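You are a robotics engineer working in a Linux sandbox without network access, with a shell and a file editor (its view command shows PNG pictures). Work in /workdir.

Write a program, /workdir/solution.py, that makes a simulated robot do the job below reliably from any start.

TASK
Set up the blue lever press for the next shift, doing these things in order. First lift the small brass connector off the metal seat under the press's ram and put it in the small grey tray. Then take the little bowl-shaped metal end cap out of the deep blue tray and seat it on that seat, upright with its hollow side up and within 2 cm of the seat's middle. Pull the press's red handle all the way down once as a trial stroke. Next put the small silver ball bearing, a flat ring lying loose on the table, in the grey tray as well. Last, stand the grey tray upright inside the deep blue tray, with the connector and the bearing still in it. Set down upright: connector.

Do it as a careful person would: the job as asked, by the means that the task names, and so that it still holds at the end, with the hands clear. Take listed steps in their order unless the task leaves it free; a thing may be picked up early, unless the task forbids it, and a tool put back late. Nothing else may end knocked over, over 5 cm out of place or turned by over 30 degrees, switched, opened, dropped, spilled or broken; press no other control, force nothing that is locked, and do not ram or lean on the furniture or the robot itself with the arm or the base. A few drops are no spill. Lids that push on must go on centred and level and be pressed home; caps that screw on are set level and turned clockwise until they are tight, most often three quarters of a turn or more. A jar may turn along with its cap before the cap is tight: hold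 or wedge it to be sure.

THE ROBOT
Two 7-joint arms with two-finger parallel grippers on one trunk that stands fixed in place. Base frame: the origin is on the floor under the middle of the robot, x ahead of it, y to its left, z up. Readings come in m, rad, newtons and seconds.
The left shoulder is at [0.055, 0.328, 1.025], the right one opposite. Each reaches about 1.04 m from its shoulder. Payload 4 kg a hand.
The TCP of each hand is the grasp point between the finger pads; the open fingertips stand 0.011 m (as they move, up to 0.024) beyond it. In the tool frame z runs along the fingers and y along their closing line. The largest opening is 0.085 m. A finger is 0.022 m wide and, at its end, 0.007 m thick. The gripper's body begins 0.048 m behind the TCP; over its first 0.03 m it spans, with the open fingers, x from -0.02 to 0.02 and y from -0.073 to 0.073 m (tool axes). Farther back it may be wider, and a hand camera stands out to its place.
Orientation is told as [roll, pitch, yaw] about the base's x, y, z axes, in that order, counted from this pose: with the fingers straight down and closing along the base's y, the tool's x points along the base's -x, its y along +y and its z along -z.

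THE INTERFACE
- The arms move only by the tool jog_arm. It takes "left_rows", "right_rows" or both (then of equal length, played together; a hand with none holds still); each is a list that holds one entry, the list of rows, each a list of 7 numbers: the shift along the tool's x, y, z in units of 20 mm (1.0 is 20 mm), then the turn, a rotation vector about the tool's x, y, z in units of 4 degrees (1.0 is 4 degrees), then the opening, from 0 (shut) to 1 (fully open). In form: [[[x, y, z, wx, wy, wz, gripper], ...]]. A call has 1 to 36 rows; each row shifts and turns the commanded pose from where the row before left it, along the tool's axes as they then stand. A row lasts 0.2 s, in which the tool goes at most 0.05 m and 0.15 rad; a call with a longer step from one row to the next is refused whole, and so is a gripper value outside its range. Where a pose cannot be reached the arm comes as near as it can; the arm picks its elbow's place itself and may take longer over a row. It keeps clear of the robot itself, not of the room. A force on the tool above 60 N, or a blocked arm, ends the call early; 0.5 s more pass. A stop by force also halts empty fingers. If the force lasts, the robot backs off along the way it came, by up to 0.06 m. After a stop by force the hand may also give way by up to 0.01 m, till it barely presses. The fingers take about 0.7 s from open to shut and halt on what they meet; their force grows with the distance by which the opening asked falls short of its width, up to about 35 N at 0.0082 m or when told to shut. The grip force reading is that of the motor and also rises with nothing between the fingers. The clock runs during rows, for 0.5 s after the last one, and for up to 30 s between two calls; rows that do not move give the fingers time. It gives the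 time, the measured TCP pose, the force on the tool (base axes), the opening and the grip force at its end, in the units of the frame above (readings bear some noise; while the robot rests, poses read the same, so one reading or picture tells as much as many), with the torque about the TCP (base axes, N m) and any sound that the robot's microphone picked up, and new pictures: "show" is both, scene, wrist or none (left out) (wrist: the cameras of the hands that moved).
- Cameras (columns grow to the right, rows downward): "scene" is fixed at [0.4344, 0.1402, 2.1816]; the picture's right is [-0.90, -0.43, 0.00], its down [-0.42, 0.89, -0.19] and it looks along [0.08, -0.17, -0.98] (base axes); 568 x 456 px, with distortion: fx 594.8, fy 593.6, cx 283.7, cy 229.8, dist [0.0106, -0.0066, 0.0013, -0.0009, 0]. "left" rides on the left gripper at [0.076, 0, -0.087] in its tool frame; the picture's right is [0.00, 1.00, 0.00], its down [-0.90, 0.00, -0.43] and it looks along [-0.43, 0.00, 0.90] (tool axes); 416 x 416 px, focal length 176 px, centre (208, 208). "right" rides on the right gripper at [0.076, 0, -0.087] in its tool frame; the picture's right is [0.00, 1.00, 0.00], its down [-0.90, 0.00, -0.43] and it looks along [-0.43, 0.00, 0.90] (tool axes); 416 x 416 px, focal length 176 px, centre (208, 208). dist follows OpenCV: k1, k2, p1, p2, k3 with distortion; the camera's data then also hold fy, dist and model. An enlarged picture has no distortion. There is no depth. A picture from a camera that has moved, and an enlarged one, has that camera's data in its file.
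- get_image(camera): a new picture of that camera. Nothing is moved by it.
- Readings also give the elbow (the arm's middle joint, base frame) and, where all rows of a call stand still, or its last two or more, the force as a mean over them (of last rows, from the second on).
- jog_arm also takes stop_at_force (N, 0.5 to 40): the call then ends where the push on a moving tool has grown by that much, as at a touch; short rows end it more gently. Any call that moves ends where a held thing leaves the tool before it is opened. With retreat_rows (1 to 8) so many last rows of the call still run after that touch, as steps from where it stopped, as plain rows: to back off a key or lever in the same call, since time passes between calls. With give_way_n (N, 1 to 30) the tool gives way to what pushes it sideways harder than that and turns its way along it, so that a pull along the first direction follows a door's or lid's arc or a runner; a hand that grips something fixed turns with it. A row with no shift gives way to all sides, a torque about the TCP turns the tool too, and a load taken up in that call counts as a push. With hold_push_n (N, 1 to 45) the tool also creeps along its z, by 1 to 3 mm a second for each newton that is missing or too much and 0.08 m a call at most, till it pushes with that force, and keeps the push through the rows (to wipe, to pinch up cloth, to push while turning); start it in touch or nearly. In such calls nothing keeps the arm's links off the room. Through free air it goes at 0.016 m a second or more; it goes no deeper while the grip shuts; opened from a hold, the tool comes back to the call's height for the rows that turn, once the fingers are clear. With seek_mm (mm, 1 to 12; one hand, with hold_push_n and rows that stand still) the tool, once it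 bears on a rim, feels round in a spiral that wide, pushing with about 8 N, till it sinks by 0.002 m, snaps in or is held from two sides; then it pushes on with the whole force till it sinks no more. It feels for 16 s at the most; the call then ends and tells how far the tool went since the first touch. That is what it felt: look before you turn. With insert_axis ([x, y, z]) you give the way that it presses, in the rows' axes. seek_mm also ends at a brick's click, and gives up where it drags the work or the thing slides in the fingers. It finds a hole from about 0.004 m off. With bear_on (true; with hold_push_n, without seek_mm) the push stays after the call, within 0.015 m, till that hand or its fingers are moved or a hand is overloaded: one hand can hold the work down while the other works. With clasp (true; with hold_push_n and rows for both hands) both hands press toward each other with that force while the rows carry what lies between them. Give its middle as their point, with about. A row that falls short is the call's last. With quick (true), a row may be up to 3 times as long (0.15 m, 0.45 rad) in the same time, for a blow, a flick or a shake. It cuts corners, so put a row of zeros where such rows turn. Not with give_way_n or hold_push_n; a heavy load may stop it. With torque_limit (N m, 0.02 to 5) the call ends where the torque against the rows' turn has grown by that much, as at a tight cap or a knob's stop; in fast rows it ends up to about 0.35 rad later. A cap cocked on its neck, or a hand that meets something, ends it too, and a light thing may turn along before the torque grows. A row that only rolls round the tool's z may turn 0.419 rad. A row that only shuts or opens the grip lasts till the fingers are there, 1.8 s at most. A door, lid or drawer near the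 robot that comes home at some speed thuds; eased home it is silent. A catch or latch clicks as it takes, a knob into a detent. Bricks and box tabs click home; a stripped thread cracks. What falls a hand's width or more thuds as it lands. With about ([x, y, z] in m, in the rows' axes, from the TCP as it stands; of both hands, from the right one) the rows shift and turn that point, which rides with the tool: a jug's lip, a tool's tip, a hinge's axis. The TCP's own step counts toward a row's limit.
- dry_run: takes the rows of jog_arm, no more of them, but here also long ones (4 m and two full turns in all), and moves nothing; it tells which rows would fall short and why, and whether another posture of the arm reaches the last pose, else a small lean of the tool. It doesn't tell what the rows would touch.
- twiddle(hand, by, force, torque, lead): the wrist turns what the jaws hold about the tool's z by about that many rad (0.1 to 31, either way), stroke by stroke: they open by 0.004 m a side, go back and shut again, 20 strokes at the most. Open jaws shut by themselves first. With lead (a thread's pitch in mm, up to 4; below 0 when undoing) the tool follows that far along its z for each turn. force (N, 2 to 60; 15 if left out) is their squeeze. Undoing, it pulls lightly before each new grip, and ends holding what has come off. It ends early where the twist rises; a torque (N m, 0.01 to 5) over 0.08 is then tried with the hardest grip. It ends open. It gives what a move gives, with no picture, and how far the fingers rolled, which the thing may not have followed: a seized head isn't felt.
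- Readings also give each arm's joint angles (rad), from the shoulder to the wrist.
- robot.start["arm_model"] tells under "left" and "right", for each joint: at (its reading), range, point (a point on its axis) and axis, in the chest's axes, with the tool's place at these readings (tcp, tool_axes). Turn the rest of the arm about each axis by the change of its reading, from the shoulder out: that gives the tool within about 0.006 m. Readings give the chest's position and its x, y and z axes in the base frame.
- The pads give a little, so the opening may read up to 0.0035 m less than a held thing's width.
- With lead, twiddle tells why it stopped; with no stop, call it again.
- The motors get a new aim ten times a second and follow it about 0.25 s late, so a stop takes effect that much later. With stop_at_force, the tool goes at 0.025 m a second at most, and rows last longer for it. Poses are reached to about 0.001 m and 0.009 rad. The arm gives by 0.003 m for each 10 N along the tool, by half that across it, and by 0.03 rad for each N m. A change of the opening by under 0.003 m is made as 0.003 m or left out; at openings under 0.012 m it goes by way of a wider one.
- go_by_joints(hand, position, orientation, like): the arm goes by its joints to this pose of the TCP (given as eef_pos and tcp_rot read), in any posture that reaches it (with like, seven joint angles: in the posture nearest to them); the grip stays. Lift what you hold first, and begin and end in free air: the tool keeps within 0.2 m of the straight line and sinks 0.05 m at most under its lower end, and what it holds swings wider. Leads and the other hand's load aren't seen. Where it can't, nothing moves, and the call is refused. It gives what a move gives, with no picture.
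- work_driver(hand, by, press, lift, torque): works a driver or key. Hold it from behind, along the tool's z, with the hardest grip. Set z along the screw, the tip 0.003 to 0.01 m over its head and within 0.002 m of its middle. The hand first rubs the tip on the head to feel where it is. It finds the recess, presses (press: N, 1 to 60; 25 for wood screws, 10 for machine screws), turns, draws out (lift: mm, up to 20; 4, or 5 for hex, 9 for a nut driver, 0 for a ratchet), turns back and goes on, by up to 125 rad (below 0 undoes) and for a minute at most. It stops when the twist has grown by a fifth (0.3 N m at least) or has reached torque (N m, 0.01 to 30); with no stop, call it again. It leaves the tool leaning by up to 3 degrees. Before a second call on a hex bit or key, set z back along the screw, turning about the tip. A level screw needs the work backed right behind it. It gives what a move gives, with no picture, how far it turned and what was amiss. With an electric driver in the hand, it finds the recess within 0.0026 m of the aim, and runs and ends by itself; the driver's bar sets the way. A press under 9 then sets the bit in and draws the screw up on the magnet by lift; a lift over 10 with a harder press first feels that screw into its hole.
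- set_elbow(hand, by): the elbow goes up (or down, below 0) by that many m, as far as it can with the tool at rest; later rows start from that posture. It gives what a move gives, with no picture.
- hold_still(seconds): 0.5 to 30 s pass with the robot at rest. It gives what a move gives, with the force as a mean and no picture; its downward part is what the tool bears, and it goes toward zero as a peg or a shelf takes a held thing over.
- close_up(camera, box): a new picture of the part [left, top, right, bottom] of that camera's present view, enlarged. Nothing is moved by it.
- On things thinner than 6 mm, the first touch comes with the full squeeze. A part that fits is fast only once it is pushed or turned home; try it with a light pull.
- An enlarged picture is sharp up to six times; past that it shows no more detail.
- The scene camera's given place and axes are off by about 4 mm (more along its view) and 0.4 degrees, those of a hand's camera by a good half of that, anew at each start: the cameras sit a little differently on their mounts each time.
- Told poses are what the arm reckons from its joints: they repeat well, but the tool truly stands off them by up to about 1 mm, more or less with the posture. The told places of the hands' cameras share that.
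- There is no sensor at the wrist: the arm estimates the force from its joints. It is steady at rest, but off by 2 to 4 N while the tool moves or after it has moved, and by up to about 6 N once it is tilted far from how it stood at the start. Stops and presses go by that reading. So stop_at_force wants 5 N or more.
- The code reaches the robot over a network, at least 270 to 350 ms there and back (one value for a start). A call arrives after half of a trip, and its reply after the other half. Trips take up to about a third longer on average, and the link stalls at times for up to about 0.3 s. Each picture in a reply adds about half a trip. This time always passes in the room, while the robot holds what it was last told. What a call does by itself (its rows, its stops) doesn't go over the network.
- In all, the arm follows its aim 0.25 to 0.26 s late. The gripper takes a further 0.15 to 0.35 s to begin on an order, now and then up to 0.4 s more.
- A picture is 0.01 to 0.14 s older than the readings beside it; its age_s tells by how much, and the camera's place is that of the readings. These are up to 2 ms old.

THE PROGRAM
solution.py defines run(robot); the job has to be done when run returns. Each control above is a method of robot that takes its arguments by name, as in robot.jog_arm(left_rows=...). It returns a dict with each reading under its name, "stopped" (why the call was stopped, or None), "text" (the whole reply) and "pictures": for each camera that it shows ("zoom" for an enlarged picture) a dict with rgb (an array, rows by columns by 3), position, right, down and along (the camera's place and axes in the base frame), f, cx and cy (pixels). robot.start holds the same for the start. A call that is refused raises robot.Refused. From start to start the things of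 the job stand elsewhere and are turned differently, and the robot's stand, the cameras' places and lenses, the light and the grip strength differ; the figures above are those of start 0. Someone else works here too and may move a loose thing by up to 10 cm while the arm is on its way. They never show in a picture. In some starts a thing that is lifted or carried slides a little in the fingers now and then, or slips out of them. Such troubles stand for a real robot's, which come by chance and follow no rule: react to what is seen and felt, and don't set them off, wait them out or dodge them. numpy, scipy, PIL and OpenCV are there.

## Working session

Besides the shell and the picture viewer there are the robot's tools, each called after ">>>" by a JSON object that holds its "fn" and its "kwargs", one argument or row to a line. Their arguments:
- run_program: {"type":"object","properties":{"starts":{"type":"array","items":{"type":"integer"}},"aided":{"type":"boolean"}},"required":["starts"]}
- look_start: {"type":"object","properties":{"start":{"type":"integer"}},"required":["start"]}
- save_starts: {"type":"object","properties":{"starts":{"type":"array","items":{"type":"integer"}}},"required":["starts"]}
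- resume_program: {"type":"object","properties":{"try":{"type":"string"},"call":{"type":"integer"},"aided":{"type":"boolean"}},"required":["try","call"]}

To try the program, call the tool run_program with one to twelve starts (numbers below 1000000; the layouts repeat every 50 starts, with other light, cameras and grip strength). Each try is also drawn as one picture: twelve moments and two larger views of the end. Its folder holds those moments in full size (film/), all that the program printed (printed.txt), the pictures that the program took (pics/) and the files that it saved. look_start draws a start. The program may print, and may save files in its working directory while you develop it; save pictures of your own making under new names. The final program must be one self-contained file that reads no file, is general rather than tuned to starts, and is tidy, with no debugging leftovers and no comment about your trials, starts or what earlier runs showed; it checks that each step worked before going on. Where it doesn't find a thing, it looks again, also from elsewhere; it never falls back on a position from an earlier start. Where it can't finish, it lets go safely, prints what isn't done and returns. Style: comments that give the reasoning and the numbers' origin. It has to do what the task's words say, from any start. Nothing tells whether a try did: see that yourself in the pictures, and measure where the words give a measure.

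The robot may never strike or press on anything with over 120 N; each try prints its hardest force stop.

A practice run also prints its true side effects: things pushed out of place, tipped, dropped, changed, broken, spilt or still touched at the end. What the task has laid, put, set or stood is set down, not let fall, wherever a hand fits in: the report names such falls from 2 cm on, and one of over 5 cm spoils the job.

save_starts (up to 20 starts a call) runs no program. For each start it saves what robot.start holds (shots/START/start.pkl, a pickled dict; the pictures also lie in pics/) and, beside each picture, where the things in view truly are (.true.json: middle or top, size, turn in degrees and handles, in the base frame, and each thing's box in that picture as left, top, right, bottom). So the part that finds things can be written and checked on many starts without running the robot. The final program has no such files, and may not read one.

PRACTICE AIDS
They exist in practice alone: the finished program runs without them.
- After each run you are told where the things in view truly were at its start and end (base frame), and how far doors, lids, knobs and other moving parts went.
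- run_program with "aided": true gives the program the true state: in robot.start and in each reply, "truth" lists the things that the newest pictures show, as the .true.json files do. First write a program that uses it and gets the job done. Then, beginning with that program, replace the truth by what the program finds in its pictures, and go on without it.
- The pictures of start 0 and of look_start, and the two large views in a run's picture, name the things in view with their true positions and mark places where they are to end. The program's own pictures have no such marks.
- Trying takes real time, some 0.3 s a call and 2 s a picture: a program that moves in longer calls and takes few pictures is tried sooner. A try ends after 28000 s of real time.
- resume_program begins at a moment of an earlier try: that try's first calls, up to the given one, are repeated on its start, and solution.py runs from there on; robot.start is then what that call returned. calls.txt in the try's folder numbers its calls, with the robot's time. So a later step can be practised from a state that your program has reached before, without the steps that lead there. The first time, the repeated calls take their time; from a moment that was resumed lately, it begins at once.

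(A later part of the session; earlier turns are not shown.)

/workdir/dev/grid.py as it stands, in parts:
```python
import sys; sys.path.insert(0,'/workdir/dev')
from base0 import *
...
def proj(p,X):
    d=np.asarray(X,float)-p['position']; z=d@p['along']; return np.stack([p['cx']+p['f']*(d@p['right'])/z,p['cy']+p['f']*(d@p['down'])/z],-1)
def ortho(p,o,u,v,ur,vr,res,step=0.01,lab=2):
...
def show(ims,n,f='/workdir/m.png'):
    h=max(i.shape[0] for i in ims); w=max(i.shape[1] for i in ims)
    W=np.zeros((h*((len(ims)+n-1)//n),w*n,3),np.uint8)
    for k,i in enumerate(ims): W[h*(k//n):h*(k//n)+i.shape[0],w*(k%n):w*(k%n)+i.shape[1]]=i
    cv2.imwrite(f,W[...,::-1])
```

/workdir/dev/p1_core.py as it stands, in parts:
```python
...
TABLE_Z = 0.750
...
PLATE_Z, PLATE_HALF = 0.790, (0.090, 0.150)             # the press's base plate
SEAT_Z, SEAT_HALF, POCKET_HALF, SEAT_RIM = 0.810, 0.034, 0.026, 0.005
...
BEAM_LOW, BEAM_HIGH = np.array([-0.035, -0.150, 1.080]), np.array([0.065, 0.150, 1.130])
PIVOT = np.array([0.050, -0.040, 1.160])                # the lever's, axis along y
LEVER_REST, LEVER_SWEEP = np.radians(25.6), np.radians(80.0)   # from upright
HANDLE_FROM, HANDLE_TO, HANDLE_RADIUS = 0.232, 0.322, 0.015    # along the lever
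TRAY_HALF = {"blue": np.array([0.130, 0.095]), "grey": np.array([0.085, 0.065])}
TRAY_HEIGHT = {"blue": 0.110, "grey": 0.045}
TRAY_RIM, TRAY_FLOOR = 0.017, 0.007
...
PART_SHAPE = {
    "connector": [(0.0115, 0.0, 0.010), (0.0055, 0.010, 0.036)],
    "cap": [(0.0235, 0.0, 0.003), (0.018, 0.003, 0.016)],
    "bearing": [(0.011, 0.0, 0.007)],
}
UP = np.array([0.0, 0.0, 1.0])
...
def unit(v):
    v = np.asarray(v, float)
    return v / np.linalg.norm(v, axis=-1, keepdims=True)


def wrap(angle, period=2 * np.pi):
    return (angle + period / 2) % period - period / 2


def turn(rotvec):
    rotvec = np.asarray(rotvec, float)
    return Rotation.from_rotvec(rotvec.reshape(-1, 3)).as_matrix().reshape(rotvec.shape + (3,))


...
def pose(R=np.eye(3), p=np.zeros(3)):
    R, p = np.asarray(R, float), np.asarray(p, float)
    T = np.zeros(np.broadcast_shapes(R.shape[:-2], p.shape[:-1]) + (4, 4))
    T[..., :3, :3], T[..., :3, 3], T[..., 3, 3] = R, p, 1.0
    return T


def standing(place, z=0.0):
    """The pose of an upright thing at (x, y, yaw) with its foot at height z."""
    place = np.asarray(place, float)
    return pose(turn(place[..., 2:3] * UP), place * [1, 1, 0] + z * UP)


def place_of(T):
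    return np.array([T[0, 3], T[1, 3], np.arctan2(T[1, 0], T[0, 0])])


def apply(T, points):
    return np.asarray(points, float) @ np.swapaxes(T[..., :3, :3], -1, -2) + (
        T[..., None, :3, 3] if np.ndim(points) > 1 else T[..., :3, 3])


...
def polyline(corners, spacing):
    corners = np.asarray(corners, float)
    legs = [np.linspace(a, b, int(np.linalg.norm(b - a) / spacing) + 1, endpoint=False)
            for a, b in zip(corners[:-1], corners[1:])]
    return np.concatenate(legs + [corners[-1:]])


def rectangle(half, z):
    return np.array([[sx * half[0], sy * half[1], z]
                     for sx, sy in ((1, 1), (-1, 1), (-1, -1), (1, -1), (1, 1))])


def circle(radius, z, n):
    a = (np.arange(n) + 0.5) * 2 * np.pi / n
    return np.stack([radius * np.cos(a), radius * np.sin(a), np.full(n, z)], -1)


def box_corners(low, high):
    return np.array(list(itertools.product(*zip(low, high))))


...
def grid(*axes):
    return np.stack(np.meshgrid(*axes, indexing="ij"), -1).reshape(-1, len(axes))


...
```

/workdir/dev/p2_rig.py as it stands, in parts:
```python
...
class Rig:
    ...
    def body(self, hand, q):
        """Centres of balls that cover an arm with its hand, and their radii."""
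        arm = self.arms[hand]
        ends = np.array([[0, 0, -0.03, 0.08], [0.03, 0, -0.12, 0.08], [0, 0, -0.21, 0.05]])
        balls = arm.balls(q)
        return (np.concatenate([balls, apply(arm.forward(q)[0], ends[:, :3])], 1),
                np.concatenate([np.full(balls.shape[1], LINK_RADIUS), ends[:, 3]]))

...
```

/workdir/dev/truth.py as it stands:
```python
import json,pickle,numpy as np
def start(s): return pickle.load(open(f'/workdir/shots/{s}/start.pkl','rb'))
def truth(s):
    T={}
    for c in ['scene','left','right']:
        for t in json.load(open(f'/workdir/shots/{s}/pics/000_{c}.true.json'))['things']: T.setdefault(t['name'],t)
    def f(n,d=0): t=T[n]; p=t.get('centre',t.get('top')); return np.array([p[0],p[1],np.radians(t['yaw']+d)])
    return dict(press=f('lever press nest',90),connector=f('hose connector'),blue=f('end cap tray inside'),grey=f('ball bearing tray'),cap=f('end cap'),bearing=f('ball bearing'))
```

View /workdir/m.png

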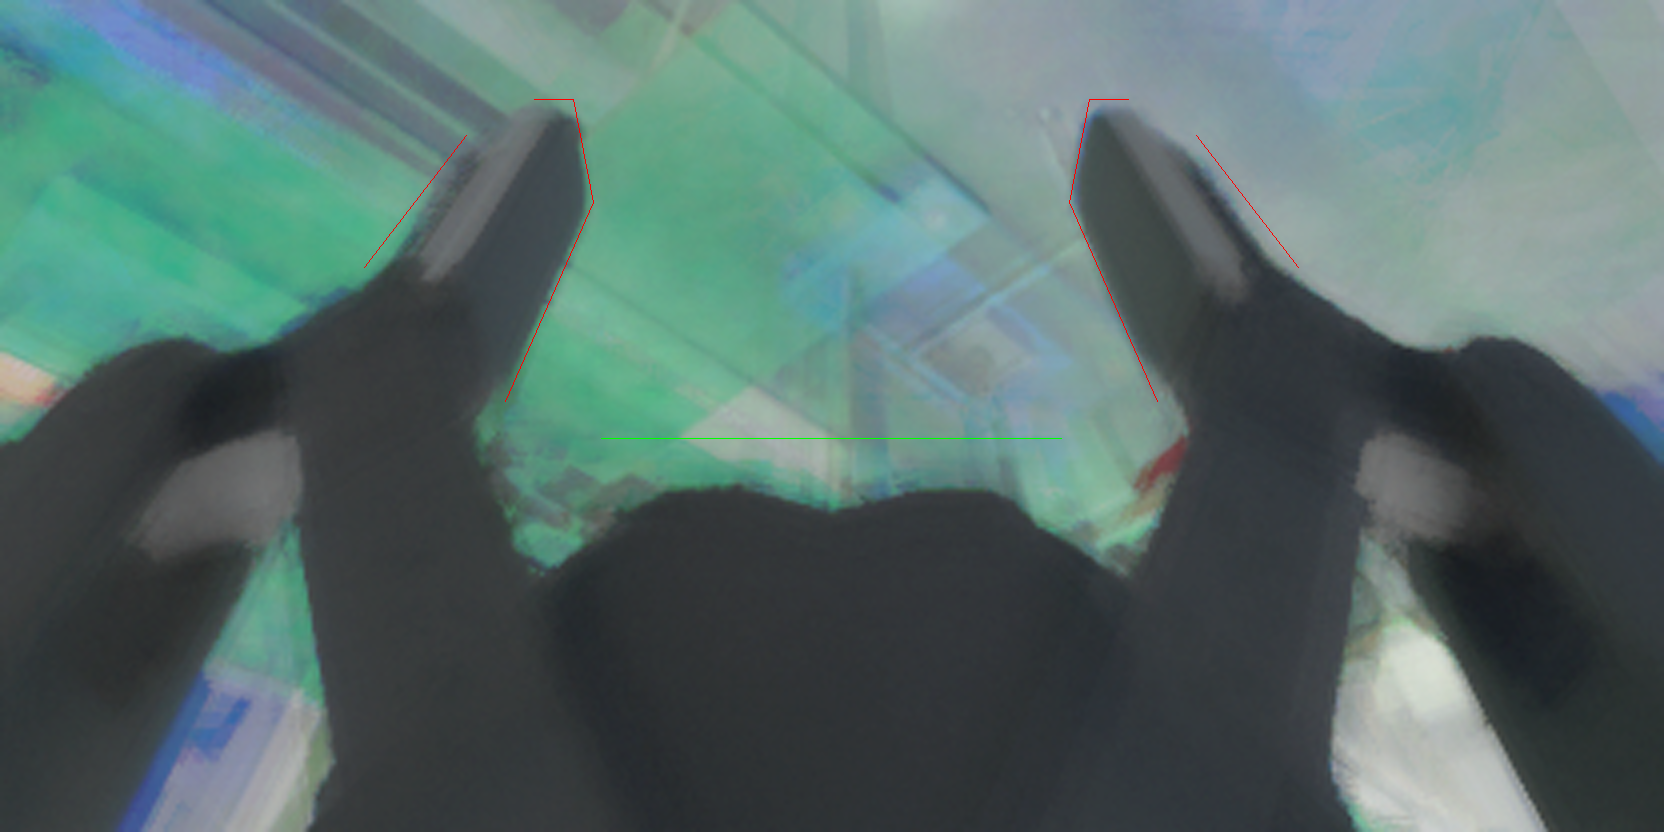

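```bash
cd /workdir/dev; cat > p3_vision.py <<'E'


# ---------------------------------------------------------------------------
# Seeing.  Every thing has a known shape, so it is found by sliding its edges
# over a picture until the contrast across them is greatest.
# ---------------------------------------------------------------------------
def ramp(x, zero, one):
    return np.clip((x - zero) / (one - zero), 0.0, 1.0)


def colour_layer(rgb, name):
    """How much each pixel looks like a material; ratios are used, since the light varies."""
    if name == "rgb":
        return np.log(rgb + 25.0)
    r, g, b = rgb[..., 0], rgb[..., 1], rgb[..., 2]
    top = rgb.max(-1) + 15.0
    if name in ("blue", "press"):
        # Green lies 0.2 to 0.35 of the way from red to blue on the tray, 0.5 to 0.65 on the press.
        light = ramp((g - r) / np.maximum(b - r, 10.0), 0.36, 0.50)
        blue = ramp((b - r) / top, 0.15, 0.45) * ramp((b - g) / top, 0.03, 0.16)
        return blue * (light if name == "press" else 1 - light)
    if name == "grey":
        return ramp((rgb.max(-1) - rgb.min(-1)) / top, 0.50, 0.05)
    if name == "red":
        return np.clip((r - np.maximum(g, b)) / top, -0.15, 0.3) / 0.3
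    if name == "brass":
        # Its sides mirror the green mat and look olive, but it never has much blue.
        return ramp((np.minimum(r, g + 20) - b) / top, -0.05, 0.22)
    return -np.log(top)   # "dark"


class View:
    def __init__(self, picture, shift=0.0):
        self.rgb = np.asarray(picture["rgb"], np.float32)
        self.origin = np.array(picture["position"]) + shift
        self.axes = Rotation.from_matrix([picture[k] for k in ("right", "down", "along")]).as_matrix()
        self.focal = np.array([picture["f"], picture.get("fy", picture["f"])])
        self.centre = np.array([picture["cx"], picture["cy"]]) - 0.5   # to array indices
        self.dist = picture.get("dist")
        self.open = np.ones(self.rgb.shape[:2], np.uint8)   # 0 where something stands in the way
        self.layers = {}

    def pixels(self, points):
        p = (points - self.origin) @ self.axes.T
        xy = p[..., :2] / np.maximum(p[..., 2:], 0.01)
        if self.dist is not None:
            k1, k2, p1, p2, k3 = self.dist
            r2 = np.minimum((xy ** 2).sum(-1, keepdims=True), 2.0)
            xy = xy * (1 + r2 * (k1 + r2 * (k2 + r2 * k3)) + 2 * xy @ [[p2], [p1]]) + r2 * [p2, p1]
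        return np.clip(xy * self.focal + self.centre, -1e4, 1e4)

    def scale(self, point):
        """Pixels a metre at this point."""
        return self.focal[0] / max((point - self.origin) @ self.axes[2], 0.01)

    def on_level(self, pixel, z):
        ray = np.append((np.asarray(pixel) - self.centre) / self.focal, 1.0) @ self.axes
        return self.origin + ray * (z - self.origin[2]) / ray[2]

    def hide(self, points, margin=0.0):
        """Masks out the convex body that has these corners."""
        points = points[(points - self.origin) @ self.axes[2] > 0.01]
        if len(points) >= 3:
            hull = cv2.convexHull(np.int32(self.pixels(points)))
            cv2.fillConvexPoly(self.open, hull, 0)
            cv2.polylines(self.open, [hull], True, 0, int(min(200, 2 * margin * self.scale(points.mean(0)))) + 1)

    def layer(self, name, blur):
        blur = round(2 * np.log2(max(blur, 0.5)))
        if (name, blur) not in self.layers:
            if name not in self.layers:
                self.layers[name] = colour_layer(cv2.GaussianBlur(self.rgb, (0, 0), 0.6), name)
            self.layers[name, blur] = cv2.GaussianBlur(self.layers[name], (0, 0), 2 ** (blur / 2))
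        return self.layers[name, blur]

    def read(self, image, points):
        """An image's values at rows of points; zero outside the picture."""
        at = np.float32(self.pixels(points))
        return np.concatenate([cv2.remap(image, part, None, cv2.INTER_LINEAR)
                               for part in np.array_split(at, len(at) // 30000 + 1)])

    def contrast(self, edges, poses, width):
        """At each pose: the mean contrast across the edges (about 0 to 1), and the share in view.

        edges is a list of (layer, full contrast, points, outward directions) in the thing's axes.
        A material has to lie inside its edge; an "rgb" edge counts whichever side is brighter.
        """
        total, seen, count = 0.0, 0.0, 0
        blur = 0.6 * width * self.scale(apply(poses[0], edges[0][2].mean(0)))
        for name, full, at, out in edges:
            inner, outer = apply(poses, at - width * out), apply(poses, at + width * out)
            step = self.read(self.layer(name, blur), inner) - self.read(self.layer(name, blur), outer)
            if name == "rgb":
                step = np.abs(step).mean(-1)
            visible = self.read(self.open, inner) & self.read(self.open, outer)
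            total = total + (visible * step / (np.abs(step) + full)).sum(-1)
            seen, count = seen + visible.sum(-1), count + len(at)
        # A few edges that happen to be in view must not make a good score by themselves.
        return total / np.maximum(seen, 0.45 * count), seen / count


def line_edge(corners, spacing):
    """Points on a level outline that runs anticlockwise, and the directions out of it."""
    line = polyline(corners, spacing)
    return (line[1:] + line[:-1]) / 2, unit(np.cross(np.diff(line, axis=0), UP))


def ring_edge(radius, z, n=32):
    return circle(radius, z, n), circle(1.0, 0.0, n)


def silhouette(view, T, bodies, spacing):
    """The outline of a union of convex bodies at pose T, as this view sees it."""
    eye = apply(np.linalg.inv(T), view.origin)
    facing = unit(np.concatenate(bodies).mean(0) - eye)
    across = np.linalg.svd(facing[None])[2][1:]

    def flat(points):
        return np.float32(1000 * (points - eye) @ across.T / ((points - eye) @ facing)[:, None])

    hulls = [body[cv2.convexHull(flat(body), returnPoints=False)[:, 0]] for body in bodies]
    at, out = [], []
    for hull in hulls:
        line = polyline([*hull, hull[0]], spacing)
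        middle = (line[1:] + line[:-1]) / 2
        normal = unit(np.cross(np.diff(line, axis=0), middle - eye))
        normal *= np.sign(((middle - hull.mean(0)) * normal).sum(-1, keepdims=True))
        bare = np.array([all(cv2.pointPolygonTest(flat(other), p.tolist(), False) < 0
                             for other in hulls if other is not hull)
                         for p in flat(middle + 0.3 * spacing * normal)])
        at.append(middle[bare])
        out.append(normal[bare])
    return np.concatenate(at), np.concatenate(out)


PRESS_BODIES = [box_corners((-PLATE_HALF[0], -PLATE_HALF[1], TABLE_Z), (*PLATE_HALF, PLATE_Z)),
                box_corners(BEAM_LOW, BEAM_HIGH),
                box_corners((0.030, -0.025, BEAM_HIGH[2]), (0.070, 0.025, 1.185))]
HANDLE_BODY = apply(pose(turn([0, -LEVER_REST, 0]), PIVOT),
                    np.concatenate([circle(HANDLE_RADIUS, z, 12) for z in (HANDLE_FROM, HANDLE_TO)]))


def tray_body(name):
    return box_corners((*-TRAY_HALF[name], 0.003), (*TRAY_HALF[name], TRAY_HEIGHT[name]))


def edges_of(name, view, T):
    """The edges by which a thing at about the pose T is known."""
    if name == "press":
        return [("press", 0.3, *silhouette(view, T, PRESS_BODIES, 0.015)),
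                ("red", 0.3, *silhouette(view, T, [HANDLE_BODY], 0.015))]
    if name == "handle":
        return [("red", 0.3, *silhouette(view, T, [HANDLE_BODY], 0.006))]
    if name == "seat":
        # The rim's top mirrors the ceiling and is grey; its sides mirror the blue plate.
        outer, inner = (line_edge(rectangle([h, h], SEAT_Z + SEAT_RIM), 0.004) for h in (SEAT_HALF, POCKET_HALF))
        return [("grey", 0.3, *outer), ("rgb", 0.2, *outer), ("rgb", 0.2, *inner)]
    if name in TRAY_HALF:
        half, top = TRAY_HALF[name], TRAY_HEIGHT[name]
        return [(name, 0.15, *silhouette(view, T, [tray_body(name)], half[1] / 7)),
                ("rgb", 0.15, *line_edge(rectangle(half, top), half[1] / 4)),
                ("rgb", 0.15, *line_edge(rectangle(half - TRAY_RIM, top), half[1] / 4))]
    if name == "cap":
        return [("rgb", 0.25, *ring_edge(r, z)) for r, z in ((0.018, 0.016), (0.013, 0.016), (0.0237, 0.003))]
    if name == "bearing":
        seal, bore = ring_edge(0.0088, 0.007, 16), ring_edge(0.0056, 0.007, 16)
        return [("red", 0.2, *seal), ("red", 0.2, bore[0], -bore[1]), ("rgb", 0.3, *ring_edge(0.011, 0.007, 16))]
    bodies = [np.concatenate([circle(r, z, 12) for z in heights]) for r, *heights in PART_SHAPE[name]]
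    return [("brass", 0.3, *silhouette(view, T, bodies, 0.003))]


# For each thing: the width of the first, coarse search step, and the arm on which a turn acts (0: round).
SEARCH = {"press": (0.012, 0.15), "handle": (0.004, 0.0), "seat": (0.002, 0.0), "blue": (0.008, 0.13),
          "grey": (0.006, 0.085), "cap": (0.002, 0.0), "bearing": (0.0015, 0.0), "connector": (0.002, 0.0)}


def nudged(T, steps):
    """T shifted on the level and turned about its own foot by rows of (dx, dy, dyaw)."""
    return pose(turn(steps[:, 2:3] * UP) @ T[:3, :3], T[:3, 3] + steps * [1, 1, 0])


def polish(view, name, T, width):
    """Climbs from T to the best fit with ever finer steps; gives the pose, its score and share in view."""
    arm = SEARCH[name][1]
    near = np.arange(-2, 3) / 2
    steps = grid(near, near, near / arm if arm else [0.0])
    finest = max(1.2 / view.scale(T[:3, 3]), SEARCH[name][0] / 5)
    while True:
        edges = edges_of(name, view, T)
        for stride in (width, width / 2) if width > finest else (width, width / 2, width / 4):
            poses = nudged(T, steps * stride)
            score, seen = view.contrast(edges, poses, width)
            T = poses[score.argmax()]
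        if width <= finest:
            return T, score.max(), seen[score.argmax()]
        width = max(width / 2, finest)


def search(view, name, spots, z, yaws=(0.0,), tries=4):
    """The best fit of an upright thing, starting from any of these spots and turns."""
    if not len(spots):
        return None, 0.0, 0.0
    width = max(SEARCH[name][0], 1.0 / view.scale(np.append(spots.mean(0), z)))
    poses, scores = [], []
    for yaw in yaws:
        turned = standing(np.column_stack([spots, np.full(len(spots), yaw)]), z)
        edges = edges_of(name, view, standing([*spots.mean(0), yaw], z))
        poses.append(turned)
        scores += [view.contrast(edges, part, width)[0] for part in np.array_split(turned, len(turned) // 5000 + 1)]
    poses, scores, fits = np.concatenate(poses), np.concatenate(scores), []
    for _ in range(tries):
        T = poses[scores.argmax()]
        fits.append(polish(view, name, T, width))
        # The next try starts from a different hill.
        scores[(np.linalg.norm(poses[:, :3, 3] - T[:3, 3], axis=1) < 2.5 * width)
               & (np.abs(poses[:, :3, 0] @ T[:3, 0]) > 0.95)] = -1
    return max(fits, key=lambda fit: fit[1])


def disc(centre, radius, step):
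    line = np.arange(-int(radius / step), int(radius / step) + 1) * step
    offsets = grid(line, line)
    return np.asarray(centre)[:2] + offsets[np.linalg.norm(offsets, axis=1) <= radius]


def find_press(view):
    """The press is the largest light blue patch; it faces the robot to within a right angle."""
    count, labels, stats, centres = cv2.connectedComponentsWithStats(np.uint8(view.layer("press", 3) > 0.4))
    fits = [(None, 0.0, 0.0)]
    for i in 1 + np.argsort(-stats[1:, cv2.CC_STAT_AREA])[:2]:
        guess = view.on_level(centres[i], (PLATE_Z + BEAM_HIGH[2]) / 2)
        yaws = np.arctan2(guess[1], guess[0]) + np.radians(np.arange(-90, 91, 6))
        fits.append(search(view, "press", disc(guess, 0.15, 0.015), 0.0, yaws))
    return max(fits, key=lambda fit: fit[1])


def find_thing(view, name, spots, z):
    """Searches only those spots where the thing's colour shows."""
    layer, size, least = {"blue": ("blue", 0.04, 0.45), "grey": ("grey", 0.025, 0.55), "cap": ("grey", 0.010, 0.5),
                          "bearing": ("red", 0.004, -0.1), "connector": ("brass", 0.004, 0.3)}[name]
    height = TRAY_HEIGHT[name] if name in TRAY_HALF else 0.008
    points = np.column_stack([spots, np.full(len(spots), z + height)])
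    shows = view.read(view.layer(layer, size * view.scale(points.mean(0))), points[:, None])[:, 0] > least
    inside = np.all((view.pixels(points) > 0) & (view.pixels(points) < view.open.shape[::-1]), -1)
    yaws = np.radians(np.arange(0, 180, 6)) if name in TRAY_HALF else (0.0,)
    return search(view, name, spots[shows & inside], z, yaws)
E
cat > load.py <<'E'
import sys,os
sys.path.insert(0,'/workdir/dev')
import glob as _g
for _f in sorted(_g.glob('/workdir/dev/p[0-9]_*.py')): exec(compile(open(_f).read(),_f,'exec'))
import time,pickle
from truth import start,truth
from grid import show
np.set_printoptions(precision=3,suppress=True,linewidth=220)
def draw(view,name,T,im=None,k=1):
    if im is None: im=cv2.resize(np.uint8(view.rgb*(0.5+0.5*view.open[...,None])),None,fx=k,fy=k,interpolation=cv2.INTER_CUBIC)
    if T is not None:
        for l,f,at,out in edges_of(name,view,T):
            for p in view.pixels(apply(T,at)): cv2.circle(im,tuple(np.int32(np.round((p+0.5)*k-0.5))),1,(255,0,255) if l=='rgb' else (255,255,0),-1)
    return im
E
cat > t_scene.py <<'E'
from load import *
ims=[]
for s in range(30):
    T=truth(s); v=View(start(s)['pictures']['scene']); t0=time.time()
    P,sc,se=find_press(v); e=place_of(P)-T['press']; o='%2d press %5.1f %5.1f %5.1f s%.2f %.1fs'%(s,e[0]*1e3,e[1]*1e3,np.degrees(wrap(e[2])),sc,time.time()-t0); im=draw(v,'press',P)
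    for n,step,z in [('blue',0.01,0.75),('grey',0.008,0.75),('cap',0.003,0.757),('bearing',0.002,0.75)]:
        t0=time.time()
        spots=apply(P,grid(np.arange(-0.55,0.22,step),np.arange(-0.35,0.42,step),[0.]))[:,:2]
        if n=='cap': spots=apply(Bl,grid(np.arange(-0.09,0.09,step),np.arange(-0.06,0.06,step),[0.]))[:,:2]
        F,sc,se=find_thing(v,n,spots,z)
        if n=='blue': Bl=F
        e=place_of(F)-T[n]; o+=' | %s %5.1f %5.1f %5.1f s%.2f %.1fs'%(n,e[0]*1e3,e[1]*1e3,np.degrees(wrap(e[2],np.pi)) if n in TRAY_HALF else 0,sc,time.time()-t0); draw(v,n,F,im)
    print(o); ims.append(im)
show(ims[:6],3)
E
python3 t_scene.py
```

```text
 0 press  10.5  -1.7   0.3 s0.66 0.6s | blue  10.5  -4.6   0.5 s0.74 0.8s | grey   9.3  -3.6   0.3 s0.64 1.8s | cap  11.5  -3.6   0.0 s0.44 0.0s | bearing 372.8 -127.8   0.0 s0.29 0.1s
 1 press   6.9   6.3   0.7 s0.68 1.2s | blue   8.0   7.5   0.5 s0.72 0.8s | grey   6.4   8.3  -0.0 s0.68 1.1s | cap   9.8   5.2   0.0 s0.40 0.0s | bearing -97.9 -438.4   0.0 s0.24 0.1s
 2 press   2.5   2.1   0.8 s0.71 1.3s | blue   0.5   5.6   0.0 s0.74 0.9s | grey   4.2   2.9   0.5 s0.60 1.2s | cap   1.1   5.2   0.0 s0.44 0.0s | bearing   1.1   2.9   0.0 s0.27 0.1s
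 3 press  -4.2  -0.7  -0.0 s0.68 0.5s | blue  -6.3   1.7   0.0 s0.74 0.8s | grey  -5.0   0.1  -0.7 s0.74 0.7s | cap  -6.8   0.5   0.0 s0.44 0.0s | bearing  -7.2   2.3   0.0 s0.33 0.1s
 4 press   3.4   4.4  -0.1 s0.71 0.6s | blue  -1.1   8.1   0.2 s0.72 0.7s | grey   1.8   8.2  -0.3 s0.66 0.8s | cap   0.7   2.6   0.0 s0.44 0.0s | bearing 200.2 -134.8   0.0 s0.26 0.1s
 5 press   0.0   6.2  -0.4 s0.69 0.6s | blue  -3.2  10.9  -0.3 s0.73 0.8s | grey   2.8  11.5  -0.7 s0.73 1.2s | cap  -4.9  12.1   0.0 s0.42 0.0s | bearing   0.1   9.4   0.0 s0.18 0.0s
 6 press   6.4  -6.8  -0.3 s0.67 0.6s | blue   3.8  -7.6   0.0 s0.75 0.8s | grey   1.8  -6.3  -0.3 s0.67 1.1s | cap   4.7  -8.3   0.0 s0.42 0.0s | bearing  18.2 -444.2   0.0 s0.26 0.0s
 7 press  -5.0  -0.2  -0.8 s0.66 0.6s | blue  -6.6  -0.6  -0.3 s0.74 0.8s | grey  -7.6  -0.6  -0.3 s0.67 1.5s | cap  -7.9  -0.8   0.0 s0.39 0.0s | bearing  34.6 -199.1   0.0 s0.22 0.1s
 8 press   9.6  -3.8   0.2 s0.70 1.1s | blue   9.6  -0.1  -0.6 s0.73 0.8s | grey  12.9  -2.7  -0.5 s0.75 1.7s | cap  10.7  -1.0   0.0 s0.40 0.0s | bearing 290.9 -259.3   0.0 s0.31 0.1s
 9 press   8.2  -6.1  -0.0 s0.67 0.6s | blue   4.2  -5.9   0.7 s0.74 0.8s | grey   4.0  -3.8   0.0 s0.67 1.1s | cap   4.6  -5.7   0.0 s0.44 0.0s | bearing 156.7 -393.5   0.0 s0.25 0.1s
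10 press  -3.8 -10.3  -0.3 s0.71 1.1s | blue  -7.6  -8.0   0.2 s0.72 0.8s | grey  -5.5 -10.4  -0.6 s0.63 2.1s | cap  -4.9  -9.4   0.0 s0.40 0.0s | bearing 214.2 -271.2   0.0 s0.26 0.2s
11 press  -0.1 -11.6  -0.5 s0.55 0.6s | blue  -1.6 -12.5   0.4 s0.68 0.8s | grey  -2.8 -14.4  -0.5 s0.49 1.1s | cap  -2.1 -11.4   0.0 s0.44 0.0s | bearing  -3.1 -13.3   0.0 s0.23 0.0s
12 press   0.5  -5.5  -0.7 s0.69 0.5s | blue  -1.4  -3.6   0.3 s0.75 0.7s | grey   0.5  -4.0  -0.0 s0.68 0.8s | cap   2.8  -6.2   0.0 s0.43 0.0s | bearing  62.7 -289.6   0.0 s0.24 0.1s
13 press   1.0   0.5   0.4 s0.68 1.2s | blue  -1.1   0.1  -0.2 s0.72 0.8s | grey   0.2   0.9  -0.5 s0.73 0.8s | cap   0.4   0.1   0.0 s0.40 0.0s | bearing 188.8 -165.7   0.0 s0.20 0.1s
14 press   1.7   3.4   0.2 s0.67 1.1s | blue   1.6   3.3  -0.1 s0.73 0.8s | grey   1.1   3.1  -0.3 s0.52 0.9s | cap   2.2   1.8   0.0 s0.42 0.0s | bearing  -0.4   0.6   0.0 s0.29 0.1s
15 press   6.3  14.1  -0.7 s0.68 0.6s | blue   4.6  13.9   0.1 s0.72 0.7s | grey   5.8  16.3  -0.7 s0.48 1.8s | cap   4.8  15.7   0.0 s0.40 0.0s | bearing 533.2  39.1   0.0 s0.27 0.1sTraceback (most recent call last):
  File "/workdir/dev/t_scene.py", line 12, in <module>
    e=place_of(F)-T[n]; o+=' | %s %5.1f %5.1f %5.1f s%.2f %.1fs'%(n,e[0]*1e3,e[1]*1e3,np.degrees(wrap(e[2],np.pi)) if n in TRAY_HALF else 0,sc,time.time()-t0); draw(v,n,F,im)
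      ~~~~~~~~^^^
  File "/workdir/dev/p1_core.py", line 77, in place_of
    return np.array([T[0, 3], T[1, 3], np.arctan2(T[1, 0], T[0, 0])])
                     ~^^^^^^
TypeError: 'NoneType' object is not subscriptable
```

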